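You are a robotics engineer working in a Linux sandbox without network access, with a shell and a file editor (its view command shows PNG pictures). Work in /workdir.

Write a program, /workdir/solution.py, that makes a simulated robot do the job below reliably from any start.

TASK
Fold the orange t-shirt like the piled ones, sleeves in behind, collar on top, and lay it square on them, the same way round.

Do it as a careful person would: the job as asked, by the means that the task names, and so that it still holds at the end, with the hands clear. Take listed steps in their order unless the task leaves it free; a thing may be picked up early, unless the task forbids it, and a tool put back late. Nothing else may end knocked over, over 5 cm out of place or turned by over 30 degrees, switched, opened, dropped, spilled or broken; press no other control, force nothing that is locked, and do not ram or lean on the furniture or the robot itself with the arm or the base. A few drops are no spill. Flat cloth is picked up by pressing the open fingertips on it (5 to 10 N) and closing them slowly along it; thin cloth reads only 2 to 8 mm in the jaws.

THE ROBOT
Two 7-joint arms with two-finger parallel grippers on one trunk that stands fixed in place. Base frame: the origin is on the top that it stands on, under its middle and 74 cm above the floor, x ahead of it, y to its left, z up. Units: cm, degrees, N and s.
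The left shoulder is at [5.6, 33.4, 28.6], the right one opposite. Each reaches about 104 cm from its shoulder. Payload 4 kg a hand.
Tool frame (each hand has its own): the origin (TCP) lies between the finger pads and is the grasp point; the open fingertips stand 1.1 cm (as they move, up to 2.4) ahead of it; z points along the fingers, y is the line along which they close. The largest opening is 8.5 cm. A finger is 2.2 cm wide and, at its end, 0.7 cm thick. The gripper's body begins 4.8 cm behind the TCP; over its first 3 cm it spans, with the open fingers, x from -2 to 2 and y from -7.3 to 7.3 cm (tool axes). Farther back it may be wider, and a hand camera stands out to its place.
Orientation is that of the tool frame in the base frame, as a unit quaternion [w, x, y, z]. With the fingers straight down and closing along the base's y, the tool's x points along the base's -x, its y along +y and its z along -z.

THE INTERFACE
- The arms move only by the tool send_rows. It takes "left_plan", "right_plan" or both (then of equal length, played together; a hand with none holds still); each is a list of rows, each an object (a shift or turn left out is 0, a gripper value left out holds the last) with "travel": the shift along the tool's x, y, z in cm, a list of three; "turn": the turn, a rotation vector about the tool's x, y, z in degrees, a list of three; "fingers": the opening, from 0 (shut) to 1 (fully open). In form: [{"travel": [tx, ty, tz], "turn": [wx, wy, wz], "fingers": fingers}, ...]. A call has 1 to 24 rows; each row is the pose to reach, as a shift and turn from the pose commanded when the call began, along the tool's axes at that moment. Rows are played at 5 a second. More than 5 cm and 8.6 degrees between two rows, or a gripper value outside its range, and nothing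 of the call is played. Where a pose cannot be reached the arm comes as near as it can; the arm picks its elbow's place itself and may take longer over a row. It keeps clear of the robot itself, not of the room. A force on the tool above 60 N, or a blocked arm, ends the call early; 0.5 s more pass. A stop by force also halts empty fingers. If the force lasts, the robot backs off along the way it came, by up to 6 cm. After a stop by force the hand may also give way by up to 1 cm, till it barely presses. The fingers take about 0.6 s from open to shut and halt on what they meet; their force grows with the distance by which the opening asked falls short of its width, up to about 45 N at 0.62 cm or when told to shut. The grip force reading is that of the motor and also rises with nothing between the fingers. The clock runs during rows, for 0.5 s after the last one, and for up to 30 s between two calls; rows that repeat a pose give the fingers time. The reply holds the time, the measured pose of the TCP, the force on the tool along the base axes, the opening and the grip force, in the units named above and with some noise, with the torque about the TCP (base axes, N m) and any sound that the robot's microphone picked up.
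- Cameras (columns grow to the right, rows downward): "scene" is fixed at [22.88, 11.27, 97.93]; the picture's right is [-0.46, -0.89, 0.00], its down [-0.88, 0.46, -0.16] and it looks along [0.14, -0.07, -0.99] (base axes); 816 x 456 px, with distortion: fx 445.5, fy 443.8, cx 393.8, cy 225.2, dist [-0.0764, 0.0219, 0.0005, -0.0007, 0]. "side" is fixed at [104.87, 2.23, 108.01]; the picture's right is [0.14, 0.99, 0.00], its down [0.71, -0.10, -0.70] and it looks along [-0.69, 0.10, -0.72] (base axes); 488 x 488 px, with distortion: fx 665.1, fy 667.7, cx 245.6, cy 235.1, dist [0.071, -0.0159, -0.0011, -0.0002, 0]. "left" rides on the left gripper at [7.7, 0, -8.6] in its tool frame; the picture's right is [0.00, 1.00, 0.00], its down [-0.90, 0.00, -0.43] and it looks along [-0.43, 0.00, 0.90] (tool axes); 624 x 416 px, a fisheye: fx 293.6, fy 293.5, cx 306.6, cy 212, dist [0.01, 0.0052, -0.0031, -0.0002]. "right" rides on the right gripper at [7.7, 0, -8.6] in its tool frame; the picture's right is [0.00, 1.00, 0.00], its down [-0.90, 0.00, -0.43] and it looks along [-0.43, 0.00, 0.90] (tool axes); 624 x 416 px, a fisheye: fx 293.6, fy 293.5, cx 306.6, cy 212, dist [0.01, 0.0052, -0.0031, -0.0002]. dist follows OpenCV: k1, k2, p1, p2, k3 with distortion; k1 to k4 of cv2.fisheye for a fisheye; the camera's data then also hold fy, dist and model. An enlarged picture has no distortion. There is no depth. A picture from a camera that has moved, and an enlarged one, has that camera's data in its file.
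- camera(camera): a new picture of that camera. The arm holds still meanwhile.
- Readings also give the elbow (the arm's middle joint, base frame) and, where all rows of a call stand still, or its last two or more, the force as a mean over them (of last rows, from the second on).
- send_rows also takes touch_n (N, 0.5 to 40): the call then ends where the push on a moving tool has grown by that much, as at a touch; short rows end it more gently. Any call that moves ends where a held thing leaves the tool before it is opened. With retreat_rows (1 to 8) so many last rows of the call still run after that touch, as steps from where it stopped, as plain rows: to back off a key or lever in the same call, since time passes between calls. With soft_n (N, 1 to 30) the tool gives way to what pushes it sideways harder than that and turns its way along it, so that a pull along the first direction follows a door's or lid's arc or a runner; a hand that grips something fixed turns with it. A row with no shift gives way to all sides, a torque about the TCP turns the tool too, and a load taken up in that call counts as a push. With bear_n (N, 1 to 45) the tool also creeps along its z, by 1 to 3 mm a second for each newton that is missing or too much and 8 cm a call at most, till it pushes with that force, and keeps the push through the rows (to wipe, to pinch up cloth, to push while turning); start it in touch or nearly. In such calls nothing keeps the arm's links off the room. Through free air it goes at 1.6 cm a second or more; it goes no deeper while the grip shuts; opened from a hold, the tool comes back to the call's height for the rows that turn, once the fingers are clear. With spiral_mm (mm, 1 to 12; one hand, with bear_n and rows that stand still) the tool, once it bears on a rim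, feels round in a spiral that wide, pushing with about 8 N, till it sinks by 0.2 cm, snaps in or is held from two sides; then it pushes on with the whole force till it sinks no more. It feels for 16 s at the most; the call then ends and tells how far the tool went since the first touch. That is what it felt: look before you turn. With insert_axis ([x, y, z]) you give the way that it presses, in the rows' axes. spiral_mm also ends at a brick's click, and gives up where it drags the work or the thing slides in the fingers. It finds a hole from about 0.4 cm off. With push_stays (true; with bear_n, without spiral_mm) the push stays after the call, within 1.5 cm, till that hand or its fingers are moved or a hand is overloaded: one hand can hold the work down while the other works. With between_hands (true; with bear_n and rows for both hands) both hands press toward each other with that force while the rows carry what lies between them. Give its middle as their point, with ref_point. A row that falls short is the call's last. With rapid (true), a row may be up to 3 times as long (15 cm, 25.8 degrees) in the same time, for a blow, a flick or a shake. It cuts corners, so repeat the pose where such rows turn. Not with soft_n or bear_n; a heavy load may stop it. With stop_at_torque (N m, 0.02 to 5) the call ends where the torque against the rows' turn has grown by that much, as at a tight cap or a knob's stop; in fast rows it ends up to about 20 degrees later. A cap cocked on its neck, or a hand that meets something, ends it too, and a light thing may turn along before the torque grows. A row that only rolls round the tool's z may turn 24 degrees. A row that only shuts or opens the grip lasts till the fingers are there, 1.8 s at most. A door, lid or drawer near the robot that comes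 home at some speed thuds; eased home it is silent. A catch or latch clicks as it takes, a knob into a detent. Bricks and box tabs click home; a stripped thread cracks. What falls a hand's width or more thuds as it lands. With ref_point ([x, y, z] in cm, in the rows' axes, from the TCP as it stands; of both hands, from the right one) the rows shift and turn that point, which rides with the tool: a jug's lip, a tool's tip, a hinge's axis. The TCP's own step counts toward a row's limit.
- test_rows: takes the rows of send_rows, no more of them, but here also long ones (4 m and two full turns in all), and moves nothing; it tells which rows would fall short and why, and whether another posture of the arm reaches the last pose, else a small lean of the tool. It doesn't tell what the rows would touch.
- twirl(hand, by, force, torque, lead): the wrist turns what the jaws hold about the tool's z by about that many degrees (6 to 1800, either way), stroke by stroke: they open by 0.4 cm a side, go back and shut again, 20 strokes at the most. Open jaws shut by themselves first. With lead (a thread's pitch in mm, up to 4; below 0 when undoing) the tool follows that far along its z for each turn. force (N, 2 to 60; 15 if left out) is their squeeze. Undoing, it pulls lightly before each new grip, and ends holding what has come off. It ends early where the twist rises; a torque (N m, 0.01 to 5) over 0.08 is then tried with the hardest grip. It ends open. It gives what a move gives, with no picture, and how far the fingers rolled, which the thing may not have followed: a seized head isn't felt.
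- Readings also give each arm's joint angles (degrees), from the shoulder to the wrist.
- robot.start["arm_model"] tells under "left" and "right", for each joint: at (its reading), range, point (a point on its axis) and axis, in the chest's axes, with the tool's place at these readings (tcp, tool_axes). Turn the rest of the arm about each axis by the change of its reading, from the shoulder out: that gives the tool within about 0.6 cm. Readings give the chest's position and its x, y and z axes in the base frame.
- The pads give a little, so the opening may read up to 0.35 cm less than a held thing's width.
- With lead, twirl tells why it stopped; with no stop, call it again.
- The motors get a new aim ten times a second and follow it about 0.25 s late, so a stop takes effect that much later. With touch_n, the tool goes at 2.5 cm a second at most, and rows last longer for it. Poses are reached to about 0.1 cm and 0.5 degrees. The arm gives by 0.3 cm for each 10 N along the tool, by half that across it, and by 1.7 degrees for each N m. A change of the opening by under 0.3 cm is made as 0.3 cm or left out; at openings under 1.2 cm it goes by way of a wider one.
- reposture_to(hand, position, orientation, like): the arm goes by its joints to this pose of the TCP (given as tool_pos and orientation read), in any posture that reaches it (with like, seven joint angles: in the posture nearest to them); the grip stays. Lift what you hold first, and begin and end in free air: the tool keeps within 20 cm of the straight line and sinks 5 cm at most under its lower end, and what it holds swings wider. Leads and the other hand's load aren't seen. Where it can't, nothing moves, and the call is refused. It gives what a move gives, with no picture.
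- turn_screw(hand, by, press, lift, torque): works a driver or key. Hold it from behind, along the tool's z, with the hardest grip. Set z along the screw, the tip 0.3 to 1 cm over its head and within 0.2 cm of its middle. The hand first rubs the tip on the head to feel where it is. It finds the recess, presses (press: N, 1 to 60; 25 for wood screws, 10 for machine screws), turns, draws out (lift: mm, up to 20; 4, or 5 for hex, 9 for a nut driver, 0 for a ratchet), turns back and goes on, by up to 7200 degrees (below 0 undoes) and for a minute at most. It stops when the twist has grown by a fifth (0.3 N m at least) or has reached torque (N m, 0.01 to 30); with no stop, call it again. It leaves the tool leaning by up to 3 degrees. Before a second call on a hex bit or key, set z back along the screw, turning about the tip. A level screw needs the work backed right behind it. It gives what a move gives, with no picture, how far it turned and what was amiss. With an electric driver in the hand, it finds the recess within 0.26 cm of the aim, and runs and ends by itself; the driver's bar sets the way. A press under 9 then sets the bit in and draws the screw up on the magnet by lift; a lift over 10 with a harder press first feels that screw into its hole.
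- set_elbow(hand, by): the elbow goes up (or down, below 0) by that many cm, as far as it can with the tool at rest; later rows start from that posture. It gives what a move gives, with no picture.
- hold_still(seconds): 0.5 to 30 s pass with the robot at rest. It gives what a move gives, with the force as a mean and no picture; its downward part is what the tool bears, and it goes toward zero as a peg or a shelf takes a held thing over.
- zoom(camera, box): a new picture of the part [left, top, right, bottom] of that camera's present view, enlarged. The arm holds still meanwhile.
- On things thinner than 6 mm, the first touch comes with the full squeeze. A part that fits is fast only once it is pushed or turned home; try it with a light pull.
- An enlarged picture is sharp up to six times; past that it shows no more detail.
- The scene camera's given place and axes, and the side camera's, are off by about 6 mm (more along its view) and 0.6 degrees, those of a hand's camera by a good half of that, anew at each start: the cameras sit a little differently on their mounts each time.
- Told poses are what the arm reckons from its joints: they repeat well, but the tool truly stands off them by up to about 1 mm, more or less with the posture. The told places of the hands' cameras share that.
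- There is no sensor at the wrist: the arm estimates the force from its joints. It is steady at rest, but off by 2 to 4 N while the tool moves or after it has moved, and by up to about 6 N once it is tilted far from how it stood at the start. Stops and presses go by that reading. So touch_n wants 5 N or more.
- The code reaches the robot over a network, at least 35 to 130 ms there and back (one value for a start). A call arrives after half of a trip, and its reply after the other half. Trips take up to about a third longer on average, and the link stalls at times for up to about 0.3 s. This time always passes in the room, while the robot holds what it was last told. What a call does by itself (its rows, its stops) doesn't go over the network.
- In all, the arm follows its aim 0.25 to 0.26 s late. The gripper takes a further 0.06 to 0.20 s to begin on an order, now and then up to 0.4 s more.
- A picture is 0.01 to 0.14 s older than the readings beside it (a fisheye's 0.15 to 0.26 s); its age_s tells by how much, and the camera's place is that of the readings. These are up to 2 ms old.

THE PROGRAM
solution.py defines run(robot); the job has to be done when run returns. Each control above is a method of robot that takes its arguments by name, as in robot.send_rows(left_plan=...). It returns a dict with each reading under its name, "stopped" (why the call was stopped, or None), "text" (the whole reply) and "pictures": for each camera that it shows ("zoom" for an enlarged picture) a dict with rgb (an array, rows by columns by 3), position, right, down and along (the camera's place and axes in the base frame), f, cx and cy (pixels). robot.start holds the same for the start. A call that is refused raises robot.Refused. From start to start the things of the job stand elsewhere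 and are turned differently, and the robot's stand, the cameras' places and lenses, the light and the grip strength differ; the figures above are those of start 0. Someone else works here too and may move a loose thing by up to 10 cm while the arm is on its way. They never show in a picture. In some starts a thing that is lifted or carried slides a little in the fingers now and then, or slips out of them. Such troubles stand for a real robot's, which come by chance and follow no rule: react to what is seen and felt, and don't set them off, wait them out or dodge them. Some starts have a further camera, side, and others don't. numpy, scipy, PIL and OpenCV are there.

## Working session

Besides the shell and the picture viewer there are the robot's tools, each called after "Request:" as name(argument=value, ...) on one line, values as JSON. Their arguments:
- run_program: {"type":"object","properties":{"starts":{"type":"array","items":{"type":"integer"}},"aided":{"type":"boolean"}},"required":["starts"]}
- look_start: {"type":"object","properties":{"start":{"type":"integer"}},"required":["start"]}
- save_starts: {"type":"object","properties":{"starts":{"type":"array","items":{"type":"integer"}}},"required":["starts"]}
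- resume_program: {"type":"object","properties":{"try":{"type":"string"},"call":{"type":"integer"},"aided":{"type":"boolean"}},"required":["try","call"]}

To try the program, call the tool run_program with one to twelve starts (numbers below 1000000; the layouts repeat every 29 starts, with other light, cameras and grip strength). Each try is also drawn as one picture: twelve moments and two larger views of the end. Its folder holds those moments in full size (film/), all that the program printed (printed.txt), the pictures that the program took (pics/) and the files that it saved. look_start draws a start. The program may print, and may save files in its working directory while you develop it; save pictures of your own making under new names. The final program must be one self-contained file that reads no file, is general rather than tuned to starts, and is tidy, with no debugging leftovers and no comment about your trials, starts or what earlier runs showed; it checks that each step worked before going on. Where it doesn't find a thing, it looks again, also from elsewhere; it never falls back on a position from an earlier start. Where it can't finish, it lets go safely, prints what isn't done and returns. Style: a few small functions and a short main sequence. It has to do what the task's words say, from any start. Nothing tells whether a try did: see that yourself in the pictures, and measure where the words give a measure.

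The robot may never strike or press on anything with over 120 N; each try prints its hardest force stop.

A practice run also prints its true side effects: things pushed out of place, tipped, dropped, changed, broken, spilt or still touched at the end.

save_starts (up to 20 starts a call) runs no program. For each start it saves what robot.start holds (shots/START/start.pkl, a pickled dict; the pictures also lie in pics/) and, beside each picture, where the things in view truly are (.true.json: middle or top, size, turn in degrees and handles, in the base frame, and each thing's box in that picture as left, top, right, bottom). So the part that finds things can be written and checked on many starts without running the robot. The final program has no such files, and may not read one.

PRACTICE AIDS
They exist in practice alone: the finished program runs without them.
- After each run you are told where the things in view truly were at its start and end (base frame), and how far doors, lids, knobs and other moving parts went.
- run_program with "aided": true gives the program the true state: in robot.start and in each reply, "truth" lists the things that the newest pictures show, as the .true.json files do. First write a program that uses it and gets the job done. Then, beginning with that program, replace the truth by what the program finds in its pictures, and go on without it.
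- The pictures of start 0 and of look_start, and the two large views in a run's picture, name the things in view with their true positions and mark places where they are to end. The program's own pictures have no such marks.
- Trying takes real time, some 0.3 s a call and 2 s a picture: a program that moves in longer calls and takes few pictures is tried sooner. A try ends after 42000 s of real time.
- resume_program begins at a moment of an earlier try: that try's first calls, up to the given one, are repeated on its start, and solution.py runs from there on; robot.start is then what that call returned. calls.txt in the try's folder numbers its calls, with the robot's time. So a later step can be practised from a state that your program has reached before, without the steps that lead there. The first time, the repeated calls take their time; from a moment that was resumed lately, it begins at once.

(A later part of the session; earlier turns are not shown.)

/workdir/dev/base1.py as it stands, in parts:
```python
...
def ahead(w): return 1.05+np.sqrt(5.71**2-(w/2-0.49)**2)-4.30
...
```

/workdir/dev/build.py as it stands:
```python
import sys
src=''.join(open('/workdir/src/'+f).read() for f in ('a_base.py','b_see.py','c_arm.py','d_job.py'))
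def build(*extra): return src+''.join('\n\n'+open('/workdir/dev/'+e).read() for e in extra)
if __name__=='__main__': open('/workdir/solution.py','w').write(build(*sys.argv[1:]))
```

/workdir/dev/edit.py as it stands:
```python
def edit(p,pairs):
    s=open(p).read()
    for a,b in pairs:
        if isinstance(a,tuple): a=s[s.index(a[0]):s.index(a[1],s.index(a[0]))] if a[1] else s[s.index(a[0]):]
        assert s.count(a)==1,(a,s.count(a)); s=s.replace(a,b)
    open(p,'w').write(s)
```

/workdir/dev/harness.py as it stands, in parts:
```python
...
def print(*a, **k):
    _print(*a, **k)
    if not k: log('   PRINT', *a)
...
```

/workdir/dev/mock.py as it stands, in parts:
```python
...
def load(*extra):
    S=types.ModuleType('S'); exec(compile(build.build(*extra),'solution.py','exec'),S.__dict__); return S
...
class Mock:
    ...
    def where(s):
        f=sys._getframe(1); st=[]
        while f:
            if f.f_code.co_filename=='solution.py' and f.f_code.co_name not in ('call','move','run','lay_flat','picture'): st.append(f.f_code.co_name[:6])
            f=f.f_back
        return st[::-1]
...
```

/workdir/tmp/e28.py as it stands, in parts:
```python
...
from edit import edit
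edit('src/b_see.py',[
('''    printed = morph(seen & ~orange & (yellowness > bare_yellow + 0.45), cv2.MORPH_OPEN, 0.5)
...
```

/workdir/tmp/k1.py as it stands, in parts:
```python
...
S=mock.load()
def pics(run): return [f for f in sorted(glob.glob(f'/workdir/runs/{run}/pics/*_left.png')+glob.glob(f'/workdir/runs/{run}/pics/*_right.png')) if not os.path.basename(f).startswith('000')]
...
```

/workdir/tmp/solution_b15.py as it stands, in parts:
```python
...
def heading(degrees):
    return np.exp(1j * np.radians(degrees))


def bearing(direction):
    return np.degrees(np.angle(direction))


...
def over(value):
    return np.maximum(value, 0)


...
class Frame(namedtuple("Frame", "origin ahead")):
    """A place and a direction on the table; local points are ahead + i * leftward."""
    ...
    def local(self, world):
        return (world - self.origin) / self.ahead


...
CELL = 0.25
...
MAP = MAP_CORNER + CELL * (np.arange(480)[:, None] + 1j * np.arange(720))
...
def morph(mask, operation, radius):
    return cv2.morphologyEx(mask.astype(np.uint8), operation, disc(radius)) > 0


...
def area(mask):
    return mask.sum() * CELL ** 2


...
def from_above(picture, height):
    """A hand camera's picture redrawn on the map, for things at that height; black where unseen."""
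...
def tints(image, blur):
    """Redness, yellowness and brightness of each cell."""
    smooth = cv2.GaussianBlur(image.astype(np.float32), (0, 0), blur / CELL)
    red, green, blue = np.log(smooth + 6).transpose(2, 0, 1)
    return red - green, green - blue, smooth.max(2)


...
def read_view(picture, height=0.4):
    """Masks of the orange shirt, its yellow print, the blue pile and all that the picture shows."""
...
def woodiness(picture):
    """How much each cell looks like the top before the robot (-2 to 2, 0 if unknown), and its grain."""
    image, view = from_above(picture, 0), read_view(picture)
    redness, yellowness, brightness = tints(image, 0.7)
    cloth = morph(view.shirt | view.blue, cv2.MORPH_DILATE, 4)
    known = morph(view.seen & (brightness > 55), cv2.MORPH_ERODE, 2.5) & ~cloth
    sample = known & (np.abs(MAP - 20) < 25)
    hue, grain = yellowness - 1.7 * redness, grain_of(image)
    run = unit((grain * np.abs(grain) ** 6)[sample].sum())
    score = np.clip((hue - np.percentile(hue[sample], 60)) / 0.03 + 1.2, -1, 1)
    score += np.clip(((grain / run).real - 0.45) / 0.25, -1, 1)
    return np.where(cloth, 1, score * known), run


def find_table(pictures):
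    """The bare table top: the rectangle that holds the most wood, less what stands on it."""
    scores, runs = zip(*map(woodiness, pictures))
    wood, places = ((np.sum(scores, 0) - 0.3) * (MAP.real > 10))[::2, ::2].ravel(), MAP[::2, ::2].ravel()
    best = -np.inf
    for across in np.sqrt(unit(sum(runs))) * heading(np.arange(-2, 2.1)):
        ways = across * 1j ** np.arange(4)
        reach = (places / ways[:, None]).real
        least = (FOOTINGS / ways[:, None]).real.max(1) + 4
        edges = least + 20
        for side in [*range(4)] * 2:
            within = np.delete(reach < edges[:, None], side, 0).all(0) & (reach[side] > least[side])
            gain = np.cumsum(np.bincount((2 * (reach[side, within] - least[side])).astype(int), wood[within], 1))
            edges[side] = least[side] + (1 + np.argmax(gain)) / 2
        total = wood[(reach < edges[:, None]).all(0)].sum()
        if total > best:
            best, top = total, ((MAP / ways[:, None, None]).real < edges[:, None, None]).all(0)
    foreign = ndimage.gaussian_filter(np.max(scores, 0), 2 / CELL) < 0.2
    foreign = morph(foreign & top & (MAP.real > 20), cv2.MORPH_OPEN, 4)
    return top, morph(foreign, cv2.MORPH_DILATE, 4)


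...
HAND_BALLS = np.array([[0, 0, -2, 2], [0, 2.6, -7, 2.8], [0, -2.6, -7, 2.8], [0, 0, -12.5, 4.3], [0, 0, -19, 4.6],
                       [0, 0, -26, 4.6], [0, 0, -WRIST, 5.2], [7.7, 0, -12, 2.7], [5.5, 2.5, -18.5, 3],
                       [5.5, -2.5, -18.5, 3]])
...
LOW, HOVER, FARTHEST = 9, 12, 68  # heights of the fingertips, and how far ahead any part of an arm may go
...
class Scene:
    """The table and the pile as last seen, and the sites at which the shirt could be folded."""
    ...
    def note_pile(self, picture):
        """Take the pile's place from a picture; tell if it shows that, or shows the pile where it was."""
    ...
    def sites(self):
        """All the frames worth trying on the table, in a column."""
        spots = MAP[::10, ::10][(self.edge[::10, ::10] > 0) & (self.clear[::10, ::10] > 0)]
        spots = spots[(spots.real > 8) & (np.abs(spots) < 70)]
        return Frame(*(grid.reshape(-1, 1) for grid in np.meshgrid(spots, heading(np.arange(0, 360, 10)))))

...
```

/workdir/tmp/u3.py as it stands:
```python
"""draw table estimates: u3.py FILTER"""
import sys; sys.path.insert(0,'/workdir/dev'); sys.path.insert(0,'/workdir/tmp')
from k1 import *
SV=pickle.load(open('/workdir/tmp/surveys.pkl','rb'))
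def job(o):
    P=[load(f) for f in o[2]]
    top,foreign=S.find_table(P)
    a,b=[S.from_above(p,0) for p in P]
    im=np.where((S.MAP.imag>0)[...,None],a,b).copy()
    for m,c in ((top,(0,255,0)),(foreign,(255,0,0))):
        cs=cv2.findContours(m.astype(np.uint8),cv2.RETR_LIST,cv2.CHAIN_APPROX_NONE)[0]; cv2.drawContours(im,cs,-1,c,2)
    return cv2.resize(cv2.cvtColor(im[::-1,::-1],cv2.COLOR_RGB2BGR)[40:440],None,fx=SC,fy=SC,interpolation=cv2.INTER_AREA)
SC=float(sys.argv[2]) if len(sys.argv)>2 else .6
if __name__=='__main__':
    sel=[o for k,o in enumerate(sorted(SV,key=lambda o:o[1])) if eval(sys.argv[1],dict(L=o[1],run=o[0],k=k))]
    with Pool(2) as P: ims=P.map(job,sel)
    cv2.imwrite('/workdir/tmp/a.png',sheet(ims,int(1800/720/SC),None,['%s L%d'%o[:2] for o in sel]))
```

View /workdir/tmp/a.png

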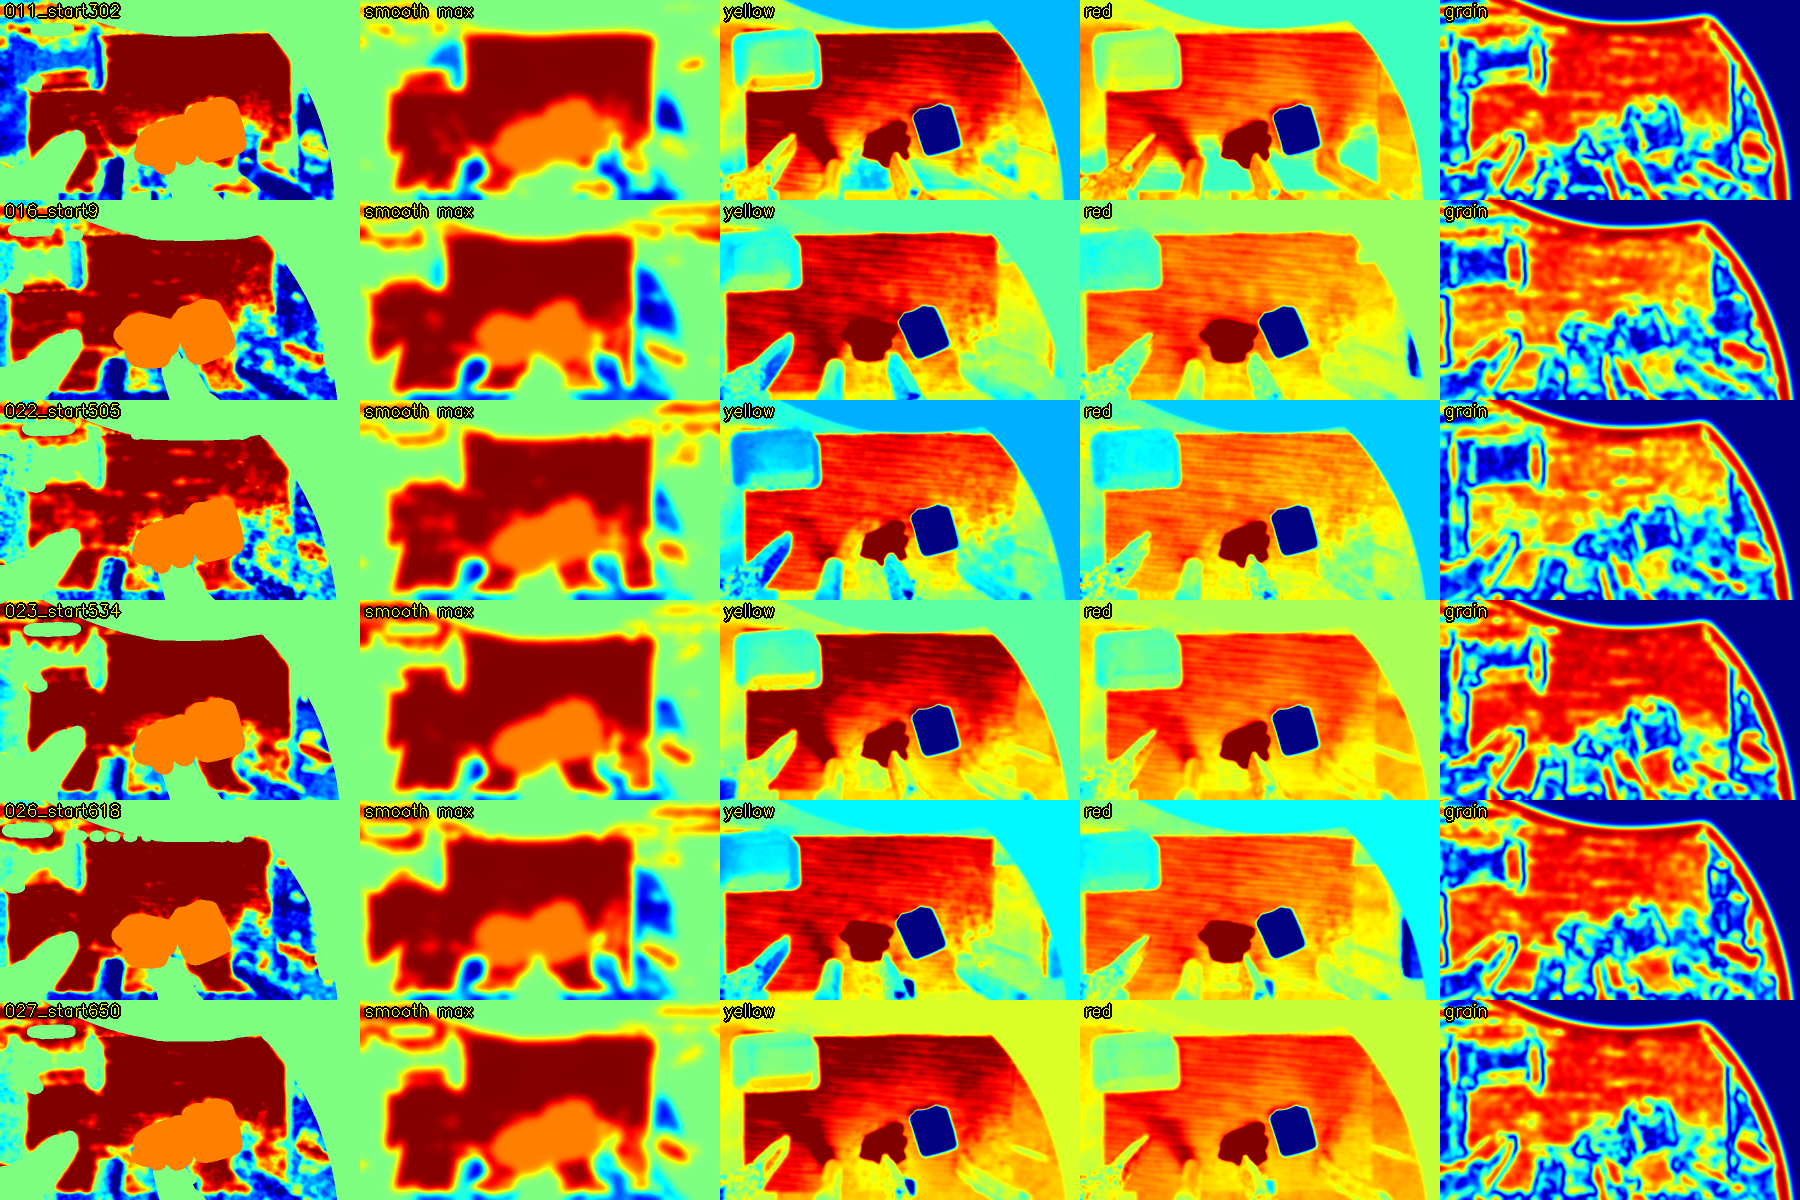

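```bash
cd /workdir && for d in runs/027_*; do echo $d $(stat -c '%z | %w' $d/film.png | cut -c12-19,50-58); done
```

```text
runs/027_start650 21:08:0721:08:07.
runs/027_start651 19:26:4719:26:47.
runs/027_start652 19:22:1819:22:18.
runs/027_start654 19:35:2719:35:27.
runs/027_start655 19:45:0419:45:04.
runs/027_start656 19:28:0619:28:06.
runs/027_start657 19:45:0319:45:03.
runs/027_start658 19:30:3519:30:35.
runs/027_start660 19:32:1619:32:16.
runs/027_start661 19:42:0319:42:03.
runs/027_start664 19:30:4319:30:43.
runs/027_start666 19:29:0819:29:08.
```

```bash
cd /workdir && cat > tmp/u5.py <<'E'
import sys; sys.path.insert(0,'/workdir/dev'); sys.path.insert(0,'/workdir/tmp')
from k1 import *
SV=pickle.load(open('/workdir/tmp/surveys.pkl','rb'))
def job(o):
    P=[load(f) for f in o[2]]
    top,foreign=S.find_table(P); out=dict(run=o[0],L=o[1],top=top,foreign=foreign,pale=[],known=[],score=[],bright=[])
    for p in P:
        im,v=S.from_above(p,0),S.read_view(p); r,y,b=S.tints(im,.7)
        cloth=S.morph(v.shirt|v.blue,cv2.MORPH_DILATE,4); known=S.morph(v.seen&(b>55),cv2.MORPH_ERODE,2.5)&~cloth
        smp=known&(np.abs(S.MAP-20)<25)
        out['pale'].append(np.float16(np.percentile((r+y)[smp],60)-(r+y))); out['known'].append(known); out['score'].append(np.float16(S.woodiness(p)[0])); out['bright'].append(np.uint8(b))
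    out['cloth']=cloth
    a,b=[S.from_above(p,0) for p in P]; out['im']=np.where((S.MAP.imag>0)[...,None],a,b)
    return out
if __name__=='__main__':
    with Pool(2) as P: R=P.map(job,sorted(SV,key=lambda o:o[1]))
    pickle.dump(R,open('/workdir/tmp/u5.pkl','wb'))
E
time python3 tmp/u5.py; cat > tmp/u6.py <<'E'
import sys; sys.path.insert(0,'/workdir/dev'); sys.path.insert(0,'/workdir/tmp')
from k1 import *
R=pickle.load(open('/workdir/tmp/u5.pkl','rb')); M=S.MAP
for thr in (.1,.15,.2):
  print('thr',thr); fp=[];tp=[]
  for o in R:
    pale=np.where(M.imag>0,o['pale'][0],o['pale'][1])>thr
    sc=S.ndimage.gaussian_filter(np.max(np.float32(o['score']),0),8)
    known=np.where(M.imag>0,o['known'][0],o['known'][1])
    m=S.morph((pale&known|(sc<.2))&o['top']&(M.real>20),cv2.MORPH_OPEN,4)
    m=S.morph(m,cv2.MORPH_DILATE,4)
    if o['L'] in (9,12):
        tub=(np.abs(M.real-57)<12)&(np.abs(M.imag-(57 if o['L']==12 else 67)+8)<9)
        tp.append('%.2f>%.2f'%(o['foreign'][tub].mean(),m[tub].mean()))
    else:
        new=m&~o['foreign']&o['top']
        if S.area(new)>20: fp.append('%s L%d %d@%.0f,%.0f'%(o['run'][-3:],o['L'],S.area(new),M[new].mean().real,M[new].mean().imag))
  print(tp); print(len(fp),fp)
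E
time python3 tmp/u6.py
```

```text
thr 0.1
['0.89>0.94', '0.90>1.00', '0.91>1.00', '0.90>1.00', '0.87>1.00', '0.84>1.00', '0.81>1.00', '0.92>0.95', '0.92>0.95', '0.92>0.95', '0.91>1.00', '0.40>1.00', '0.48>1.00']
103 ['290 L0 1083@59,25', 'rt0 L0 712@58,17', '493 L0 731@59,19', '522 L0 941@60,21', '551 L0 785@59,20', '609 L0 733@57,17', 'rt1 L1 604@55,13', '494 L1 641@56,15', '581 L1 805@57,18', '610 L1 589@57,14', '292 L2 772@44,27', '408 L2 582@45,26', '437 L2 276@48,25', '611 L2 599@45,28', 'rt3 L3 889@57,17', 'rt3 L3 889@57,17', '496 L3 936@58,20', '583 L3 919@57,18', '612 L3 957@57,19', '439 L4 590@44,28', '526 L4 911@44,18', '440 L5 418@45,30', '614 L5 400@46,31', 'rt6 L6 628@44,25', 'rt6 L6 628@44,25', '499 L6 394@45,38', '528 L6 412@46,38', '297 L7 435@62,19', 'rt7 L7 353@62,19', '500 L7 549@63,18', '558 L7 357@61,16', '616 L7 462@61,21', '414 L8 830@57,17', '588 L8 745@56,17', '617 L8 712@56,17', 't10 L10 990@56,19', '445 L10 873@56,19', '590 L10 997@57,20', '301 L11 810@61,18', '417 L11 854@61,21', '591 L11 707@60,18', 't13 L13 992@56,20', 't13 L13 1000@56,20', 't13 L13 937@56,19', 't13 L13 937@56,19', '593 L13 934@57,19', '651 L13 1175@59,24', '420 L14 439@59,21', '652 L14 422@59,19', 't15 L15 686@44,32', 't15 L15 686@44,32', '421 L15 668@43,31', '508 L15 310@46,25', '566 L15 654@44,32', '595 L15 865@44,23', '624 L15 607@45,31', 't16 L16 988@60,22', 't16 L16 996@60,22', '509 L16 952@59,21', '538 L16 827@57,20', '567 L16 891@58,19', '654 L16 907@58,20', '307 L17 824@60,19', 't17 L17 912@60,21', '597 L17 699@60,19', '626 L17 1112@59,23', '655 L17 812@59,19', '308 L18 410@45,38', '656 L18 659@45,18', 't19 L19 897@56,18', '599 L19 996@57,20', '657 L19 1029@57,20', '310 L20 232@46,36', 't20 L20 217@47,35', '542 L20 253@46,36', '658 L20 238@46,36', 't21 L21 773@45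,16', '514 L21 283@47,20', '543 L21 824@45,16', '428 L22 988@43,27', '573 L22 990@43,27', '660 L22 707@45,26', 't23 L23 1146@42,25', '545 L23 763@44,27', '574 L23 536@46,31', '603 L23 223@47,28', '632 L23 296@47,31', '661 L23 647@45,29', 't24 L24 1066@59,22', 't24 L24 1065@59,23', '575 L24 996@58,23', 't25 L25 583@46,29', 't25 L25 583@46,29', 't25 L25 601@46,29', '518 L25 640@46,28', '548 L26 165@42,18', '606 L26 436@41,24', '635 L26 196@41,15', '462 L27 499@46,29', '578 L27 439@46,27', 't28 L28 710@57,17', '550 L28 668@58,17', '666 L28 734@58,17']
thr 0.15
['0.89>0.93', '0.90>1.00', '0.91>1.00', '0.90>1.00', '0.87>1.00', '0.84>1.00', '0.81>0.92', '0.92>0.94', '0.92>0.94', '0.92>0.94', '0.91>1.00', '0.40>1.00', '0.48>1.00']
62 ['290 L0 1037@60,24', '493 L0 219@66,21', '522 L0 745@58,18', '551 L0 596@59,17', '609 L0 493@58,16', 'rt1 L1 255@53,10', '494 L1 234@54,11', '581 L1 519@58,16', '292 L2 233@47,22', 'rt3 L3 418@57,15', 'rt3 L3 418@57,15', '496 L3 603@59,18', '583 L3 623@58,18', '612 L3 635@59,18', '439 L4 215@47,22', 'rt6 L6 285@46,39', 'rt6 L6 285@46,39', 'rt7 L7 166@58,5', '500 L7 195@63,9', '558 L7 24@68,19', '616 L7 84@67,30', '414 L8 575@59,17', '588 L8 432@57,16', '617 L8 323@59,18', 't10 L10 614@58,18', '445 L10 426@58,16', '590 L10 622@59,19', '301 L11 683@60,16', '417 L11 671@60,17', '591 L11 528@60,15', 't13 L13 559@58,18', 't13 L13 562@58,18', 't13 L13 455@57,16', 't13 L13 455@57,16', '593 L13 597@58,18', '651 L13 575@62,21', '420 L14 226@52,8', '652 L14 238@52,8', '421 L15 236@46,24', 't16 L16 765@58,18', 't16 L16 778@59,19', '509 L16 621@60,18', '538 L16 594@57,17', '567 L16 440@58,15', '654 L16 689@58,18', '307 L17 409@58,15', 't17 L17 612@60,18', '597 L17 457@61,17', '626 L17 860@59,20', '655 L17 557@60,18', 't19 L19 645@59,19', '599 L19 590@59,18',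 '657 L19 590@59,18', '428 L22 250@46,22', '573 L22 241@47,23', 't23 L23 614@45,30', 't24 L24 812@60,21', 't24 L24 781@60,21', '575 L24 631@60,21', 't28 L28 467@59,16', '550 L28 202@54,10', '666 L28 216@55,10']
thr 0.2
['0.89>0.92', '0.90>1.00', '0.91>1.00', '0.90>1.00', '0.87>1.00', '0.84>1.00', '0.81>0.87', '0.92>0.94', '0.92>0.94', '0.92>0.94', '0.91>1.00', '0.40>0.87', '0.48>0.86']
11 ['290 L0 873@59,21', '522 L0 497@59,17', '301 L11 387@63,15', '417 L11 489@61,14', 't16 L16 489@60,17', 't16 L16 499@60,17', '654 L16 290@60,17', 't17 L17 364@59,15', '626 L17 689@59,18', 't24 L24 459@61,19', 't24 L24 390@61,19']
real	0m48.209s
user	1m28.632s
sys	0m2.934s

real	0m11.584s
user	0m11.209s
sys	0m0.371s
```

```bash
cd /workdir && cat > tmp/u6.py <<'E'
import sys; sys.path.insert(0,'/workdir/dev'); sys.path.insert(0,'/workdir/tmp')
from k1 import *
R=pickle.load(open('/workdir/tmp/u5.pkl','rb')); M=S.MAP
def trial(a):
  lo,k,thr=a; fp=[];tp=[]
  for o in R:
    s=np.float32(o['score'])-np.array(o['known'])*np.clip((np.float32(o['pale'])-lo)*k,0,2)
    sc=cv2.GaussianBlur(s.max(0),(0,0),8)
    m=S.morph((sc<thr)&o['top']&(M.real>20),cv2.MORPH_OPEN,4)
    m=S.morph(m,cv2.MORPH_DILATE,4)
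    if o['L'] in (9,12):
        tub=(np.abs(M.real-57)<12)&(np.abs(M.imag-(57 if o['L']==12 else 67)+8)<9)
        tp.append('%.2f'%(m[tub].mean()))
    else:
        new=m&~o['foreign']&o['top']
        if S.area(new)>20: fp.append('%s L%d %d@%.0f,%.0f'%(o['run'][-3:],o['L'],S.area(new),M[new].mean().real,M[new].mean().imag))
  return '%s %s\n   %d %s'%(a,' '.join(tp),len(fp),fp[:12])
with Pool(2) as P:
  for r in P.map(trial,[(0.05,20,.2),(0.1,20,.2),(0.05,10,.2),(0.05,10,.5),(0.1,10,.5),(0.1,20,.5),(9,0,.5),(9,0,.7),(0.05,20,.5),(0.1,10,.7)],1): print(r)
E
time python3 tmp/u6.py
```

```text
(0.05, 20, 0.2) 0.94 1.00 1.00 1.00 1.00 1.00 1.00 1.00 1.00 1.00 1.00 1.00 1.00
   68 ['290 L0 91@72,30', 'rt0 L0 95@73,29', '493 L0 100@73,31', '522 L0 254@76,32', '551 L0 139@72,32', '609 L0 320@66,24', '291 L1 221@78,33', 'rt1 L1 222@76,31', '494 L1 101@72,30', '581 L1 177@72,32', '610 L1 92@73,29', '292 L2 543@46,28']
(0.1, 20, 0.2) 0.92 1.00 1.00 1.00 1.00 1.00 0.96 1.00 1.00 1.00 1.00 0.99 0.97
   52 ['493 L0 46@74,30', '522 L0 183@78,33', '551 L0 76@73,30', '609 L0 54@71,27', '291 L1 138@80,34', 'rt1 L1 140@78,32', '494 L1 36@74,30', '581 L1 97@73,31', '610 L1 32@74,30', 'rt3 L3 153@79,32', 'rt3 L3 153@79,32', '496 L3 193@77,32']
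(0.05, 10, 0.2) 0.93 1.00 1.00 1.00 1.00 1.00 0.96 1.00 1.00 1.00 1.00 0.95 0.96
   57 ['290 L0 39@73,32', 'rt0 L0 59@74,29', '493 L0 58@74,30', '522 L0 175@78,33', '551 L0 88@72,30', '609 L0 78@71,29', '291 L1 160@79,34', 'rt1 L1 185@77,31', '494 L1 58@73,31', '581 L1 107@73,30', '610 L1 45@74,30', 'rt3 L3 174@78,32']
(0.05, 10, 0.5) 0.95 1.00 1.00 1.00 1.00 1.00 0.99 1.00 1.00 1.00 1.00 0.99 1.00
   59 ['290 L0 85@72,31', 'rt0 L0 114@73,30', '493 L0 106@73,31', '522 L0 230@77,33', '551 L0 143@72,31', '609 L0 143@70,29', '291 L1 216@78,33', 'rt1 L1 245@75,31', '494 L1 117@72,31', '581 L1 165@72,31', '610 L1 93@73,30', 'rt3 L3 228@77,31']
(0.1, 10, 0.5) 0.94 1.00 1.00 1.00 1.00 1.00 0.95 1.00 1.00 1.00 1.00 0.94 0.95
   58 ['290 L0 57@73,32', 'rt0 L0 77@74,30', '493 L0 68@74,31', '522 L0 188@78,33', '551 L0 111@72,30', '609 L0 83@71,29', '291 L1 175@79,34', 'rt1 L1 206@76,31', '494 L1 73@73,31', '581 L1 113@73,31', '610 L1 60@74,30', 'rt3 L3 188@78,32']
(0.1, 20, 0.5) 0.95 1.00 1.00 1.00 1.00 1.00 0.99 1.00 1.00 1.00 1.00 1.00 1.00
   59 ['290 L0 64@73,32', 'rt0 L0 92@73,30', '493 L0 97@73,31', '522 L0 243@76,32', '551 L0 128@72,31', '609 L0 267@66,22', '291 L1 187@79,34', 'rt1 L1 227@76,31', '494 L1 95@73,31', '581 L1 147@72,31', '610 L1 78@73,30', 'rt3 L3 203@77,31']
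(9, 0, 0.5) 0.92 0.96 0.97 0.93 0.91 0.93 0.88 1.00 1.00 1.00 0.97 0.56 0.82
   58 ['290 L0 44@73,33', 'rt0 L0 67@74,30', '493 L0 49@74,31', '522 L0 159@78,33', '551 L0 83@72,29', '609 L0 54@71,30', '291 L1 159@79,34', 'rt1 L1 182@77,32', '494 L1 49@74,32', '581 L1 50@74,32', '610 L1 44@74,31', 'rt3 L3 183@78,32']
(9, 0, 0.7) 0.93 0.98 0.98 0.94 0.93 0.96 0.90 1.00 1.00 1.00 0.99 0.83 0.88
   58 ['290 L0 65@72,32', 'rt0 L0 91@73,30', '493 L0 68@74,31', '522 L0 179@78,33', '551 L0 112@72,30', '609 L0 79@71,31', '291 L1 187@79,33', 'rt1 L1 205@76,31', '494 L1 78@73,32', '581 L1 72@74,32', '610 L1 64@74,31', 'rt3 L3 202@77,32']
(0.05, 20, 0.5) 0.96 1.00 1.00 1.00 1.00 1.00 1.00 1.00 1.00 1.00 1.00 1.00 1.00
   82 ['290 L0 281@67,24', 'rt0 L0 143@72,30', '493 L0 151@72,31', '522 L0 458@71,28', '551 L0 196@71,32', '609 L0 624@60,19', '291 L1 272@77,33', 'rt1 L1 273@75,31', '494 L1 151@72,31', '581 L1 250@71,31', '610 L1 144@72,30', '292 L2 677@45,27']
(0.1, 10, 0.7) 0.95 1.00 1.00 1.00 1.00 1.00 0.96 1.00 1.00 1.00 1.00 0.96 0.97
   58 ['290 L0 82@72,32', 'rt0 L0 103@73,30', '493 L0 94@73,31', '522 L0 213@77,33', '551 L0 135@72,30', '609 L0 114@70,29', '291 L1 200@78,33', 'rt1 L1 234@76,31', '494 L1 104@72,31', '581 L1 143@72,31', '610 L1 82@73,31', 'rt3 L3 213@77,32']
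real	0m13.563s
user	0m23.732s
sys	0m1.924s
```

```bash
cd /workdir && sed -i "s/new=m&~o\['foreign'\]&o\['top'\]/new=m\&~o['foreign']\&o['top']\&(M.real<64)/; s/S.area(new)>20/S.area(new)>3/; s/\[(0.05,20,.2).*(0.1,10,.7)\]/[(0.1,20,.2),(0.05,10,.2),(0.08,10,.2),(0.1,10,.2),(0.1,15,.2),(0.12,20,.2),(0.1,10,.4),(0.15,20,.2)]/" tmp/u6.py && time python3 tmp/u6.py
```

```text
(0.1, 20, 0.2) 0.92 1.00 1.00 1.00 1.00 1.00 0.96 1.00 1.00 1.00 1.00 0.99 0.97
   0 []
(0.05, 10, 0.2) 0.93 1.00 1.00 1.00 1.00 1.00 0.96 1.00 1.00 1.00 1.00 0.95 0.96
   0 []
(0.08, 10, 0.2) 0.92 1.00 1.00 0.99 1.00 1.00 0.94 1.00 1.00 1.00 1.00 0.93 0.94
   0 []
(0.1, 10, 0.2) 0.91 1.00 1.00 0.99 1.00 1.00 0.93 1.00 1.00 1.00 1.00 0.91 0.92
   0 []
(0.1, 15, 0.2) 0.92 1.00 1.00 1.00 1.00 1.00 0.95 1.00 1.00 1.00 1.00 0.95 0.95
   0 []
(0.12, 20, 0.2) 0.92 1.00 1.00 1.00 1.00 1.00 0.95 1.00 1.00 1.00 1.00 0.95 0.95
   0 []
(0.1, 10, 0.4) 0.93 1.00 1.00 1.00 1.00 1.00 0.94 1.00 1.00 1.00 1.00 0.93 0.94
   0 []
(0.15, 20, 0.2) 0.91 1.00 1.00 1.00 1.00 1.00 0.92 1.00 1.00 1.00 1.00 0.92 0.92
   0 []
real	0m10.814s
user	0m18.:00s
sys	0m1.579s
```

```bash
cd /workdir && python3 - <<'E'
import sys
sys.path.insert(0,'dev')
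from edit import edit
edit('src/b_see.py',[
('''    """How much each cell looks like the top before the robot (-2 to 2, 0 if unknown), and its grain."""''',
 '''    """How much each cell looks like the top before the robot (-2 to 2, 0 if unknown) or is paler; and the grain."""'''),
('''    return np.where(cloth, 1, score * known), run
''','''    warmth = redness + yellowness
    pallor = np.clip((np.percentile(warmth[sample], 60) - warmth - 0.1) / 0.05, 0, 2)
    return np.where(cloth, 1, score * known), pallor * known, run
'''),
("    scores, runs = zip(*map(woodiness, pictures))","    scores, pallors, runs = zip(*map(woodiness, pictures))"),
("ndimage.gaussian_filter(np.max(scores, 0), 2 / CELL) < 0.2","ndimage.gaussian_filter(np.subtract(scores, pallors).max(0), 2 / CELL) < 0.2"),
])
E
sed -n 1,30p dev/mock.py | grep -n "def load" -A6; python3 tmp/u3.py "L in (9,12)"
cat > tmp/u7.py <<'E'
import sys,importlib.util; sys.path.insert(0,'/workdir/dev'); sys.path.insert(0,'/workdir/tmp')
from k1 import *
spec=importlib.util.spec_from_file_location('old','/workdir/tmp/solution_b15.py'); O=importlib.util.module_from_spec(spec); spec.loader.exec_module(O)
SV=pickle.load(open('/workdir/tmp/surveys.pkl','rb'))
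def job(o):
    P=[load(f) for f in o[2]]; s=o[0]+' L%d'%o[1]
    for X in (O,S):
        sc=X.Scene(P); sc.note_pile(P[1] if o[1] in (9,12) else P[0]); sites,c=sc.folding; k=np.argmin(c)
        s+='  | %.1f at %.0f,%.0f %4.0f  foreign %d'%(c[k],sites.origin[k,0].real,sites.origin[k,0].imag,X.bearing(sites.ahead[k,0]),X.area(sc.foreign))
    return s
with Pool(2) as P:
    for r in P.map(job,[o for o in SV if o[0] in ('027_start650','023_start534','026_start618','022_start505','024_start560','027_start651','027_start654','026_start609')],1): print(r)
E
time python3 tmp/u7.py
```

```text
12:def load(*extra):
13-    S=types.ModuleType('S'); exec(compile(build.build(*extra),'solution.py','exec'),S.__dict__); return S
14-def heap(k,seed):
15-    f='/workdir/tmp/heap_%s_%d.pkl'%(''.join(c for c in str(k) if c.isalnum()),seed)
16-    if not os.path.exists(f):
17-        b=Bench(**k); b.posts=[]; b.c.flat(0,1,True); rng=np.random.default_rng(seed); g=-15+20.5j
18-        b.pinch({'left':P(g,0,rng.uniform(-40,40))}); y=b.p['left'][3]; j=lambda:complex(*rng.normal(size=2))*4
022_start505 L12  | 11.9 at 62,12    0  foreign 956  | 12.6 at 62,12    0  foreign 1578
023_start534 L12  | 11.7 at 62,12    0  foreign 1281  | 12.6 at 62,12    0  foreign 2731
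024_start560 L9  | 18.8 at 60,5  -30  foreign 904  | 18.8 at 60,5  -30  foreign 1895
026_start609 L0  | 18.7 at 28,22   80  foreign 296  | 18.7 at 28,22   80  foreign 368
026_start618 L9  | 17.3 at 52,2  -60  foreign 1446  | 17.9 at 60,5  -30  foreign 2799
027_start650 L12  | 11.8 at 62,12    0  foreign 477  | 12.4 at 62,12    0  foreign 1743
027_start651 L13  | 8.4 at 35,25   70  foreign 226  | 8.4 at 35,25   70  foreign 380
027_start654 L16  | 28.3 at 32,18   70  foreign 215  | 28.3 at 32,18   70  foreign 312
real	1m14.041s
user	2m21.629s
sys	0m0.356s
```

View /workdir/tmp/a.png

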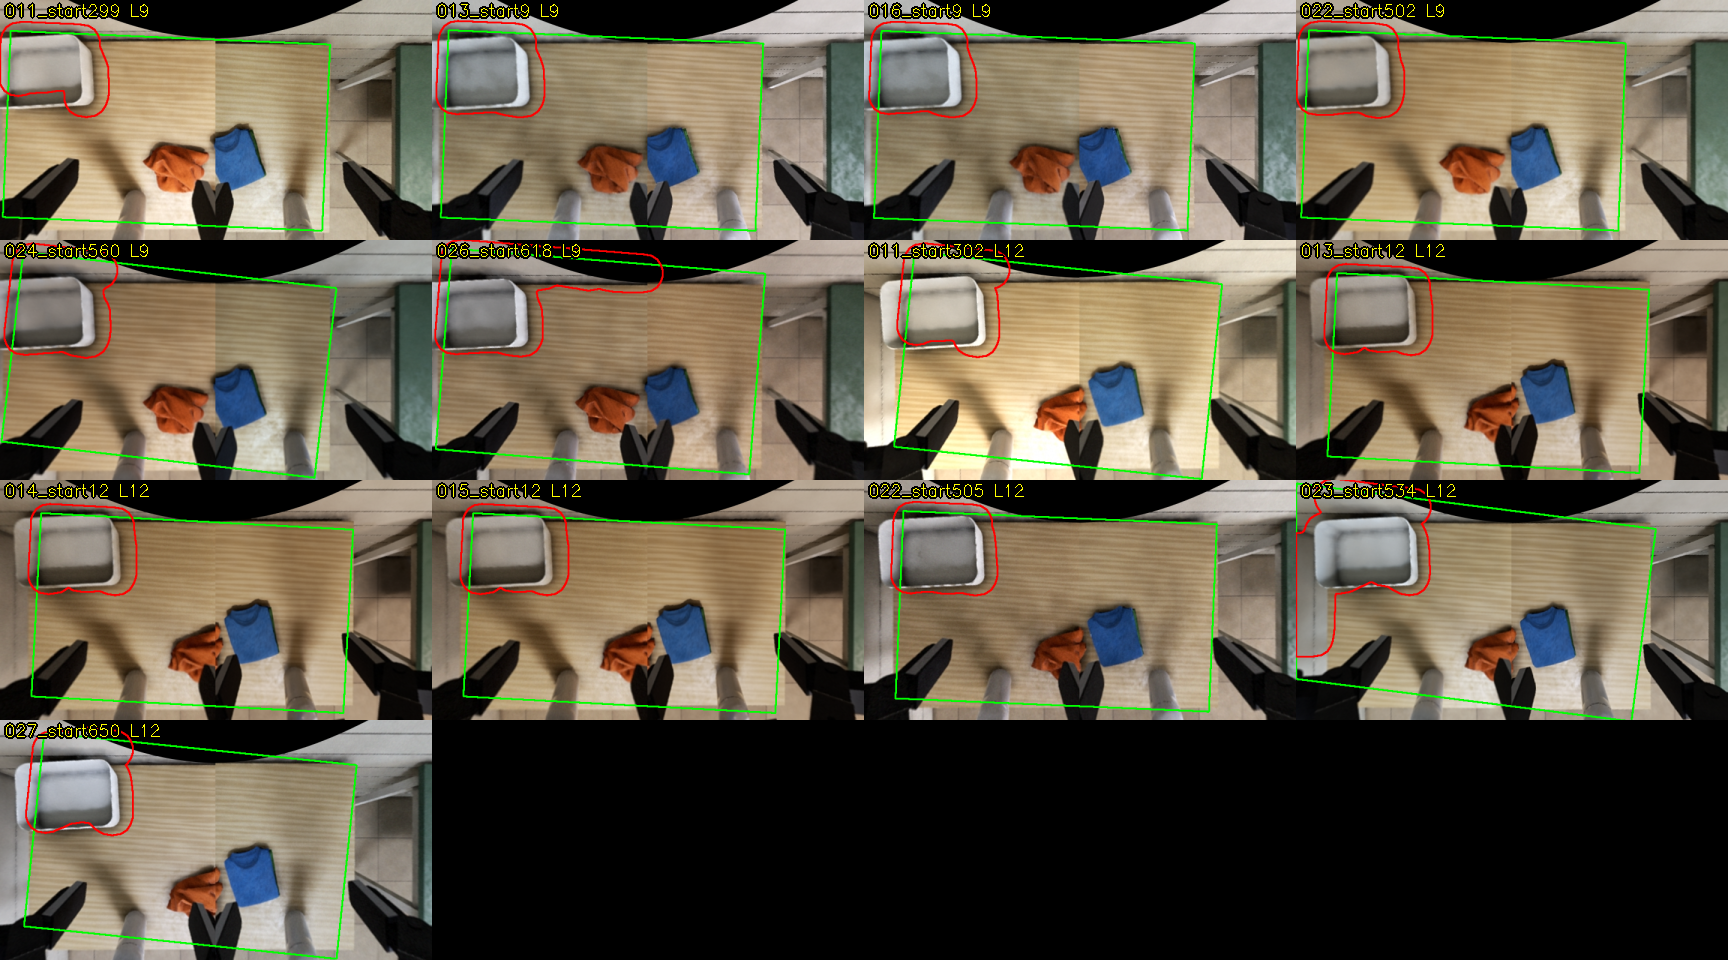

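```bash
cd /workdir && cat > tmp/u8.py <<'E'
"""gap between the hand's balls at each pinch (hover picture less HOVER) and the true tub"""
import sys; sys.path.insert(0,'/workdir/dev'); sys.path.insert(0,'/workdir/tmp')
from k1 import *
SV=pickle.load(open('/workdir/tmp/surveys.pkl','rb'))
for run,L,_ in SV:
    if L not in (9,12): continue
    tub=S.Frame(complex(57,57 if L==12 else 67),heading(-87)); s=''
    for f in pics(run):
        p=json.load(open(f[:-4]+'.json'))
        if p['position'][2]>42 or 'left' not in f: continue
        y=np.array(p['right']); z=.9*np.array(p['along'])-.43*np.array(p['down']); z/=np.linalg.norm(z); x=np.cross(y,z)
        tcp=np.array(p['position'])-7.7*x+8.6*z; tip=tcp+2.4*z; tip[2]=0
        c=tip+S.HAND_BALLS[:,:3]@np.array([x,y,z]); l=tub.local(c[:,0]+1j*c[:,1])
        g=np.sqrt(S.over(np.abs(l.real)-17)**2+S.over(np.abs(l.imag)-12)**2+S.over(c[:,2]-10)**2)-S.HAND_BALLS[:,3]
        if g.min()<5: s+='  [%s tip %.0f,%.0f lean %.0f ball %d gap %.1f]'%(os.path.basename(f)[:3],*tip[:2],np.degrees(np.arccos(-z[2])),g.argmin(),g.min())
    print(run,L,s)
E
python3 tmp/u8.py; grep -n "posture(\|Course(\|plan_ways(\|is_safe(\|fit_pair(" src/*.py | wc -l
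```

```text
011_start299 9 
011_start302 12 
013_start12 12   [071 tip 43,34 lean 7 ball 7 gap 2.1]
013_start9 9 
014_start12 12   [125 tip 52,26 lean 0 ball 7 gap 3.6]  [143 tip 32,29 lean 14 ball 7 gap 4.9]
015_start12 12   [077 tip 36,35 lean 7 ball 7 gap 0.1]
016_start9 9 
022_start502 9 
022_start505 12 
023_start534 12   [058 tip 50,36 lean 0 ball 3 gap -0.2]  [125 tip 41,32 lean 6 ball 3 gap 3.7]  [143 tip 54,27 lean 0 ball 7 gap 3.3]  [200 tip 51,35 lean 1 ball 1 gap 0.4]  [216 tip 40,42 lean 10 ball 1 gap 0.3]  [294 tip 43,31 lean 4 ball 3 gap 4.4]
024_start560 9 
026_start618 9 
027_start650 12   [051 tip 49,36 lean 0 ball 3 gap 0.3]  [102 tip 44,32 lean 2 ball 3 gap 2.9]
21
```

```bash
cd /workdir && python3 dev/build.py && python3 -m py_compile solution.py && awk 'length>120' solution.py; diff tmp/solution_b15.py solution.py; grep -c -i -E "harness|FORCE =|truth|pickle|imwrite" solution.py; cp solution.py tmp/solution_b16.py; ls runs | grep -E "start(66[7-9]|6[7-9][0-9])"
```

```text
168c168
<     """How much each cell looks like the top before the robot (-2 to 2, 0 if unknown), and its grain."""
---
>     """How much each cell looks like the top before the robot (-2 to 2, 0 if unknown) or is paler; and the grain."""
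178c178,180
<     return np.where(cloth, 1, score * known), run
---
>     warmth = redness + yellowness
>     pallor = np.clip((np.percentile(warmth[sample], 60) - warmth - 0.1) / 0.05, 0, 2)
>     return np.where(cloth, 1, score * known), pallor * known, run
183c185
<     scores, runs = zip(*map(woodiness, pictures))
---
>     scores, pallors, runs = zip(*map(woodiness, pictures))
198c200
<     foreign = ndimage.gaussian_filter(np.max(scores, 0), 2 / CELL) < 0.2
---
>     foreign = ndimage.gaussian_filter(np.subtract(scores, pallors).max(0), 2 / CELL) < 0.2
0
```

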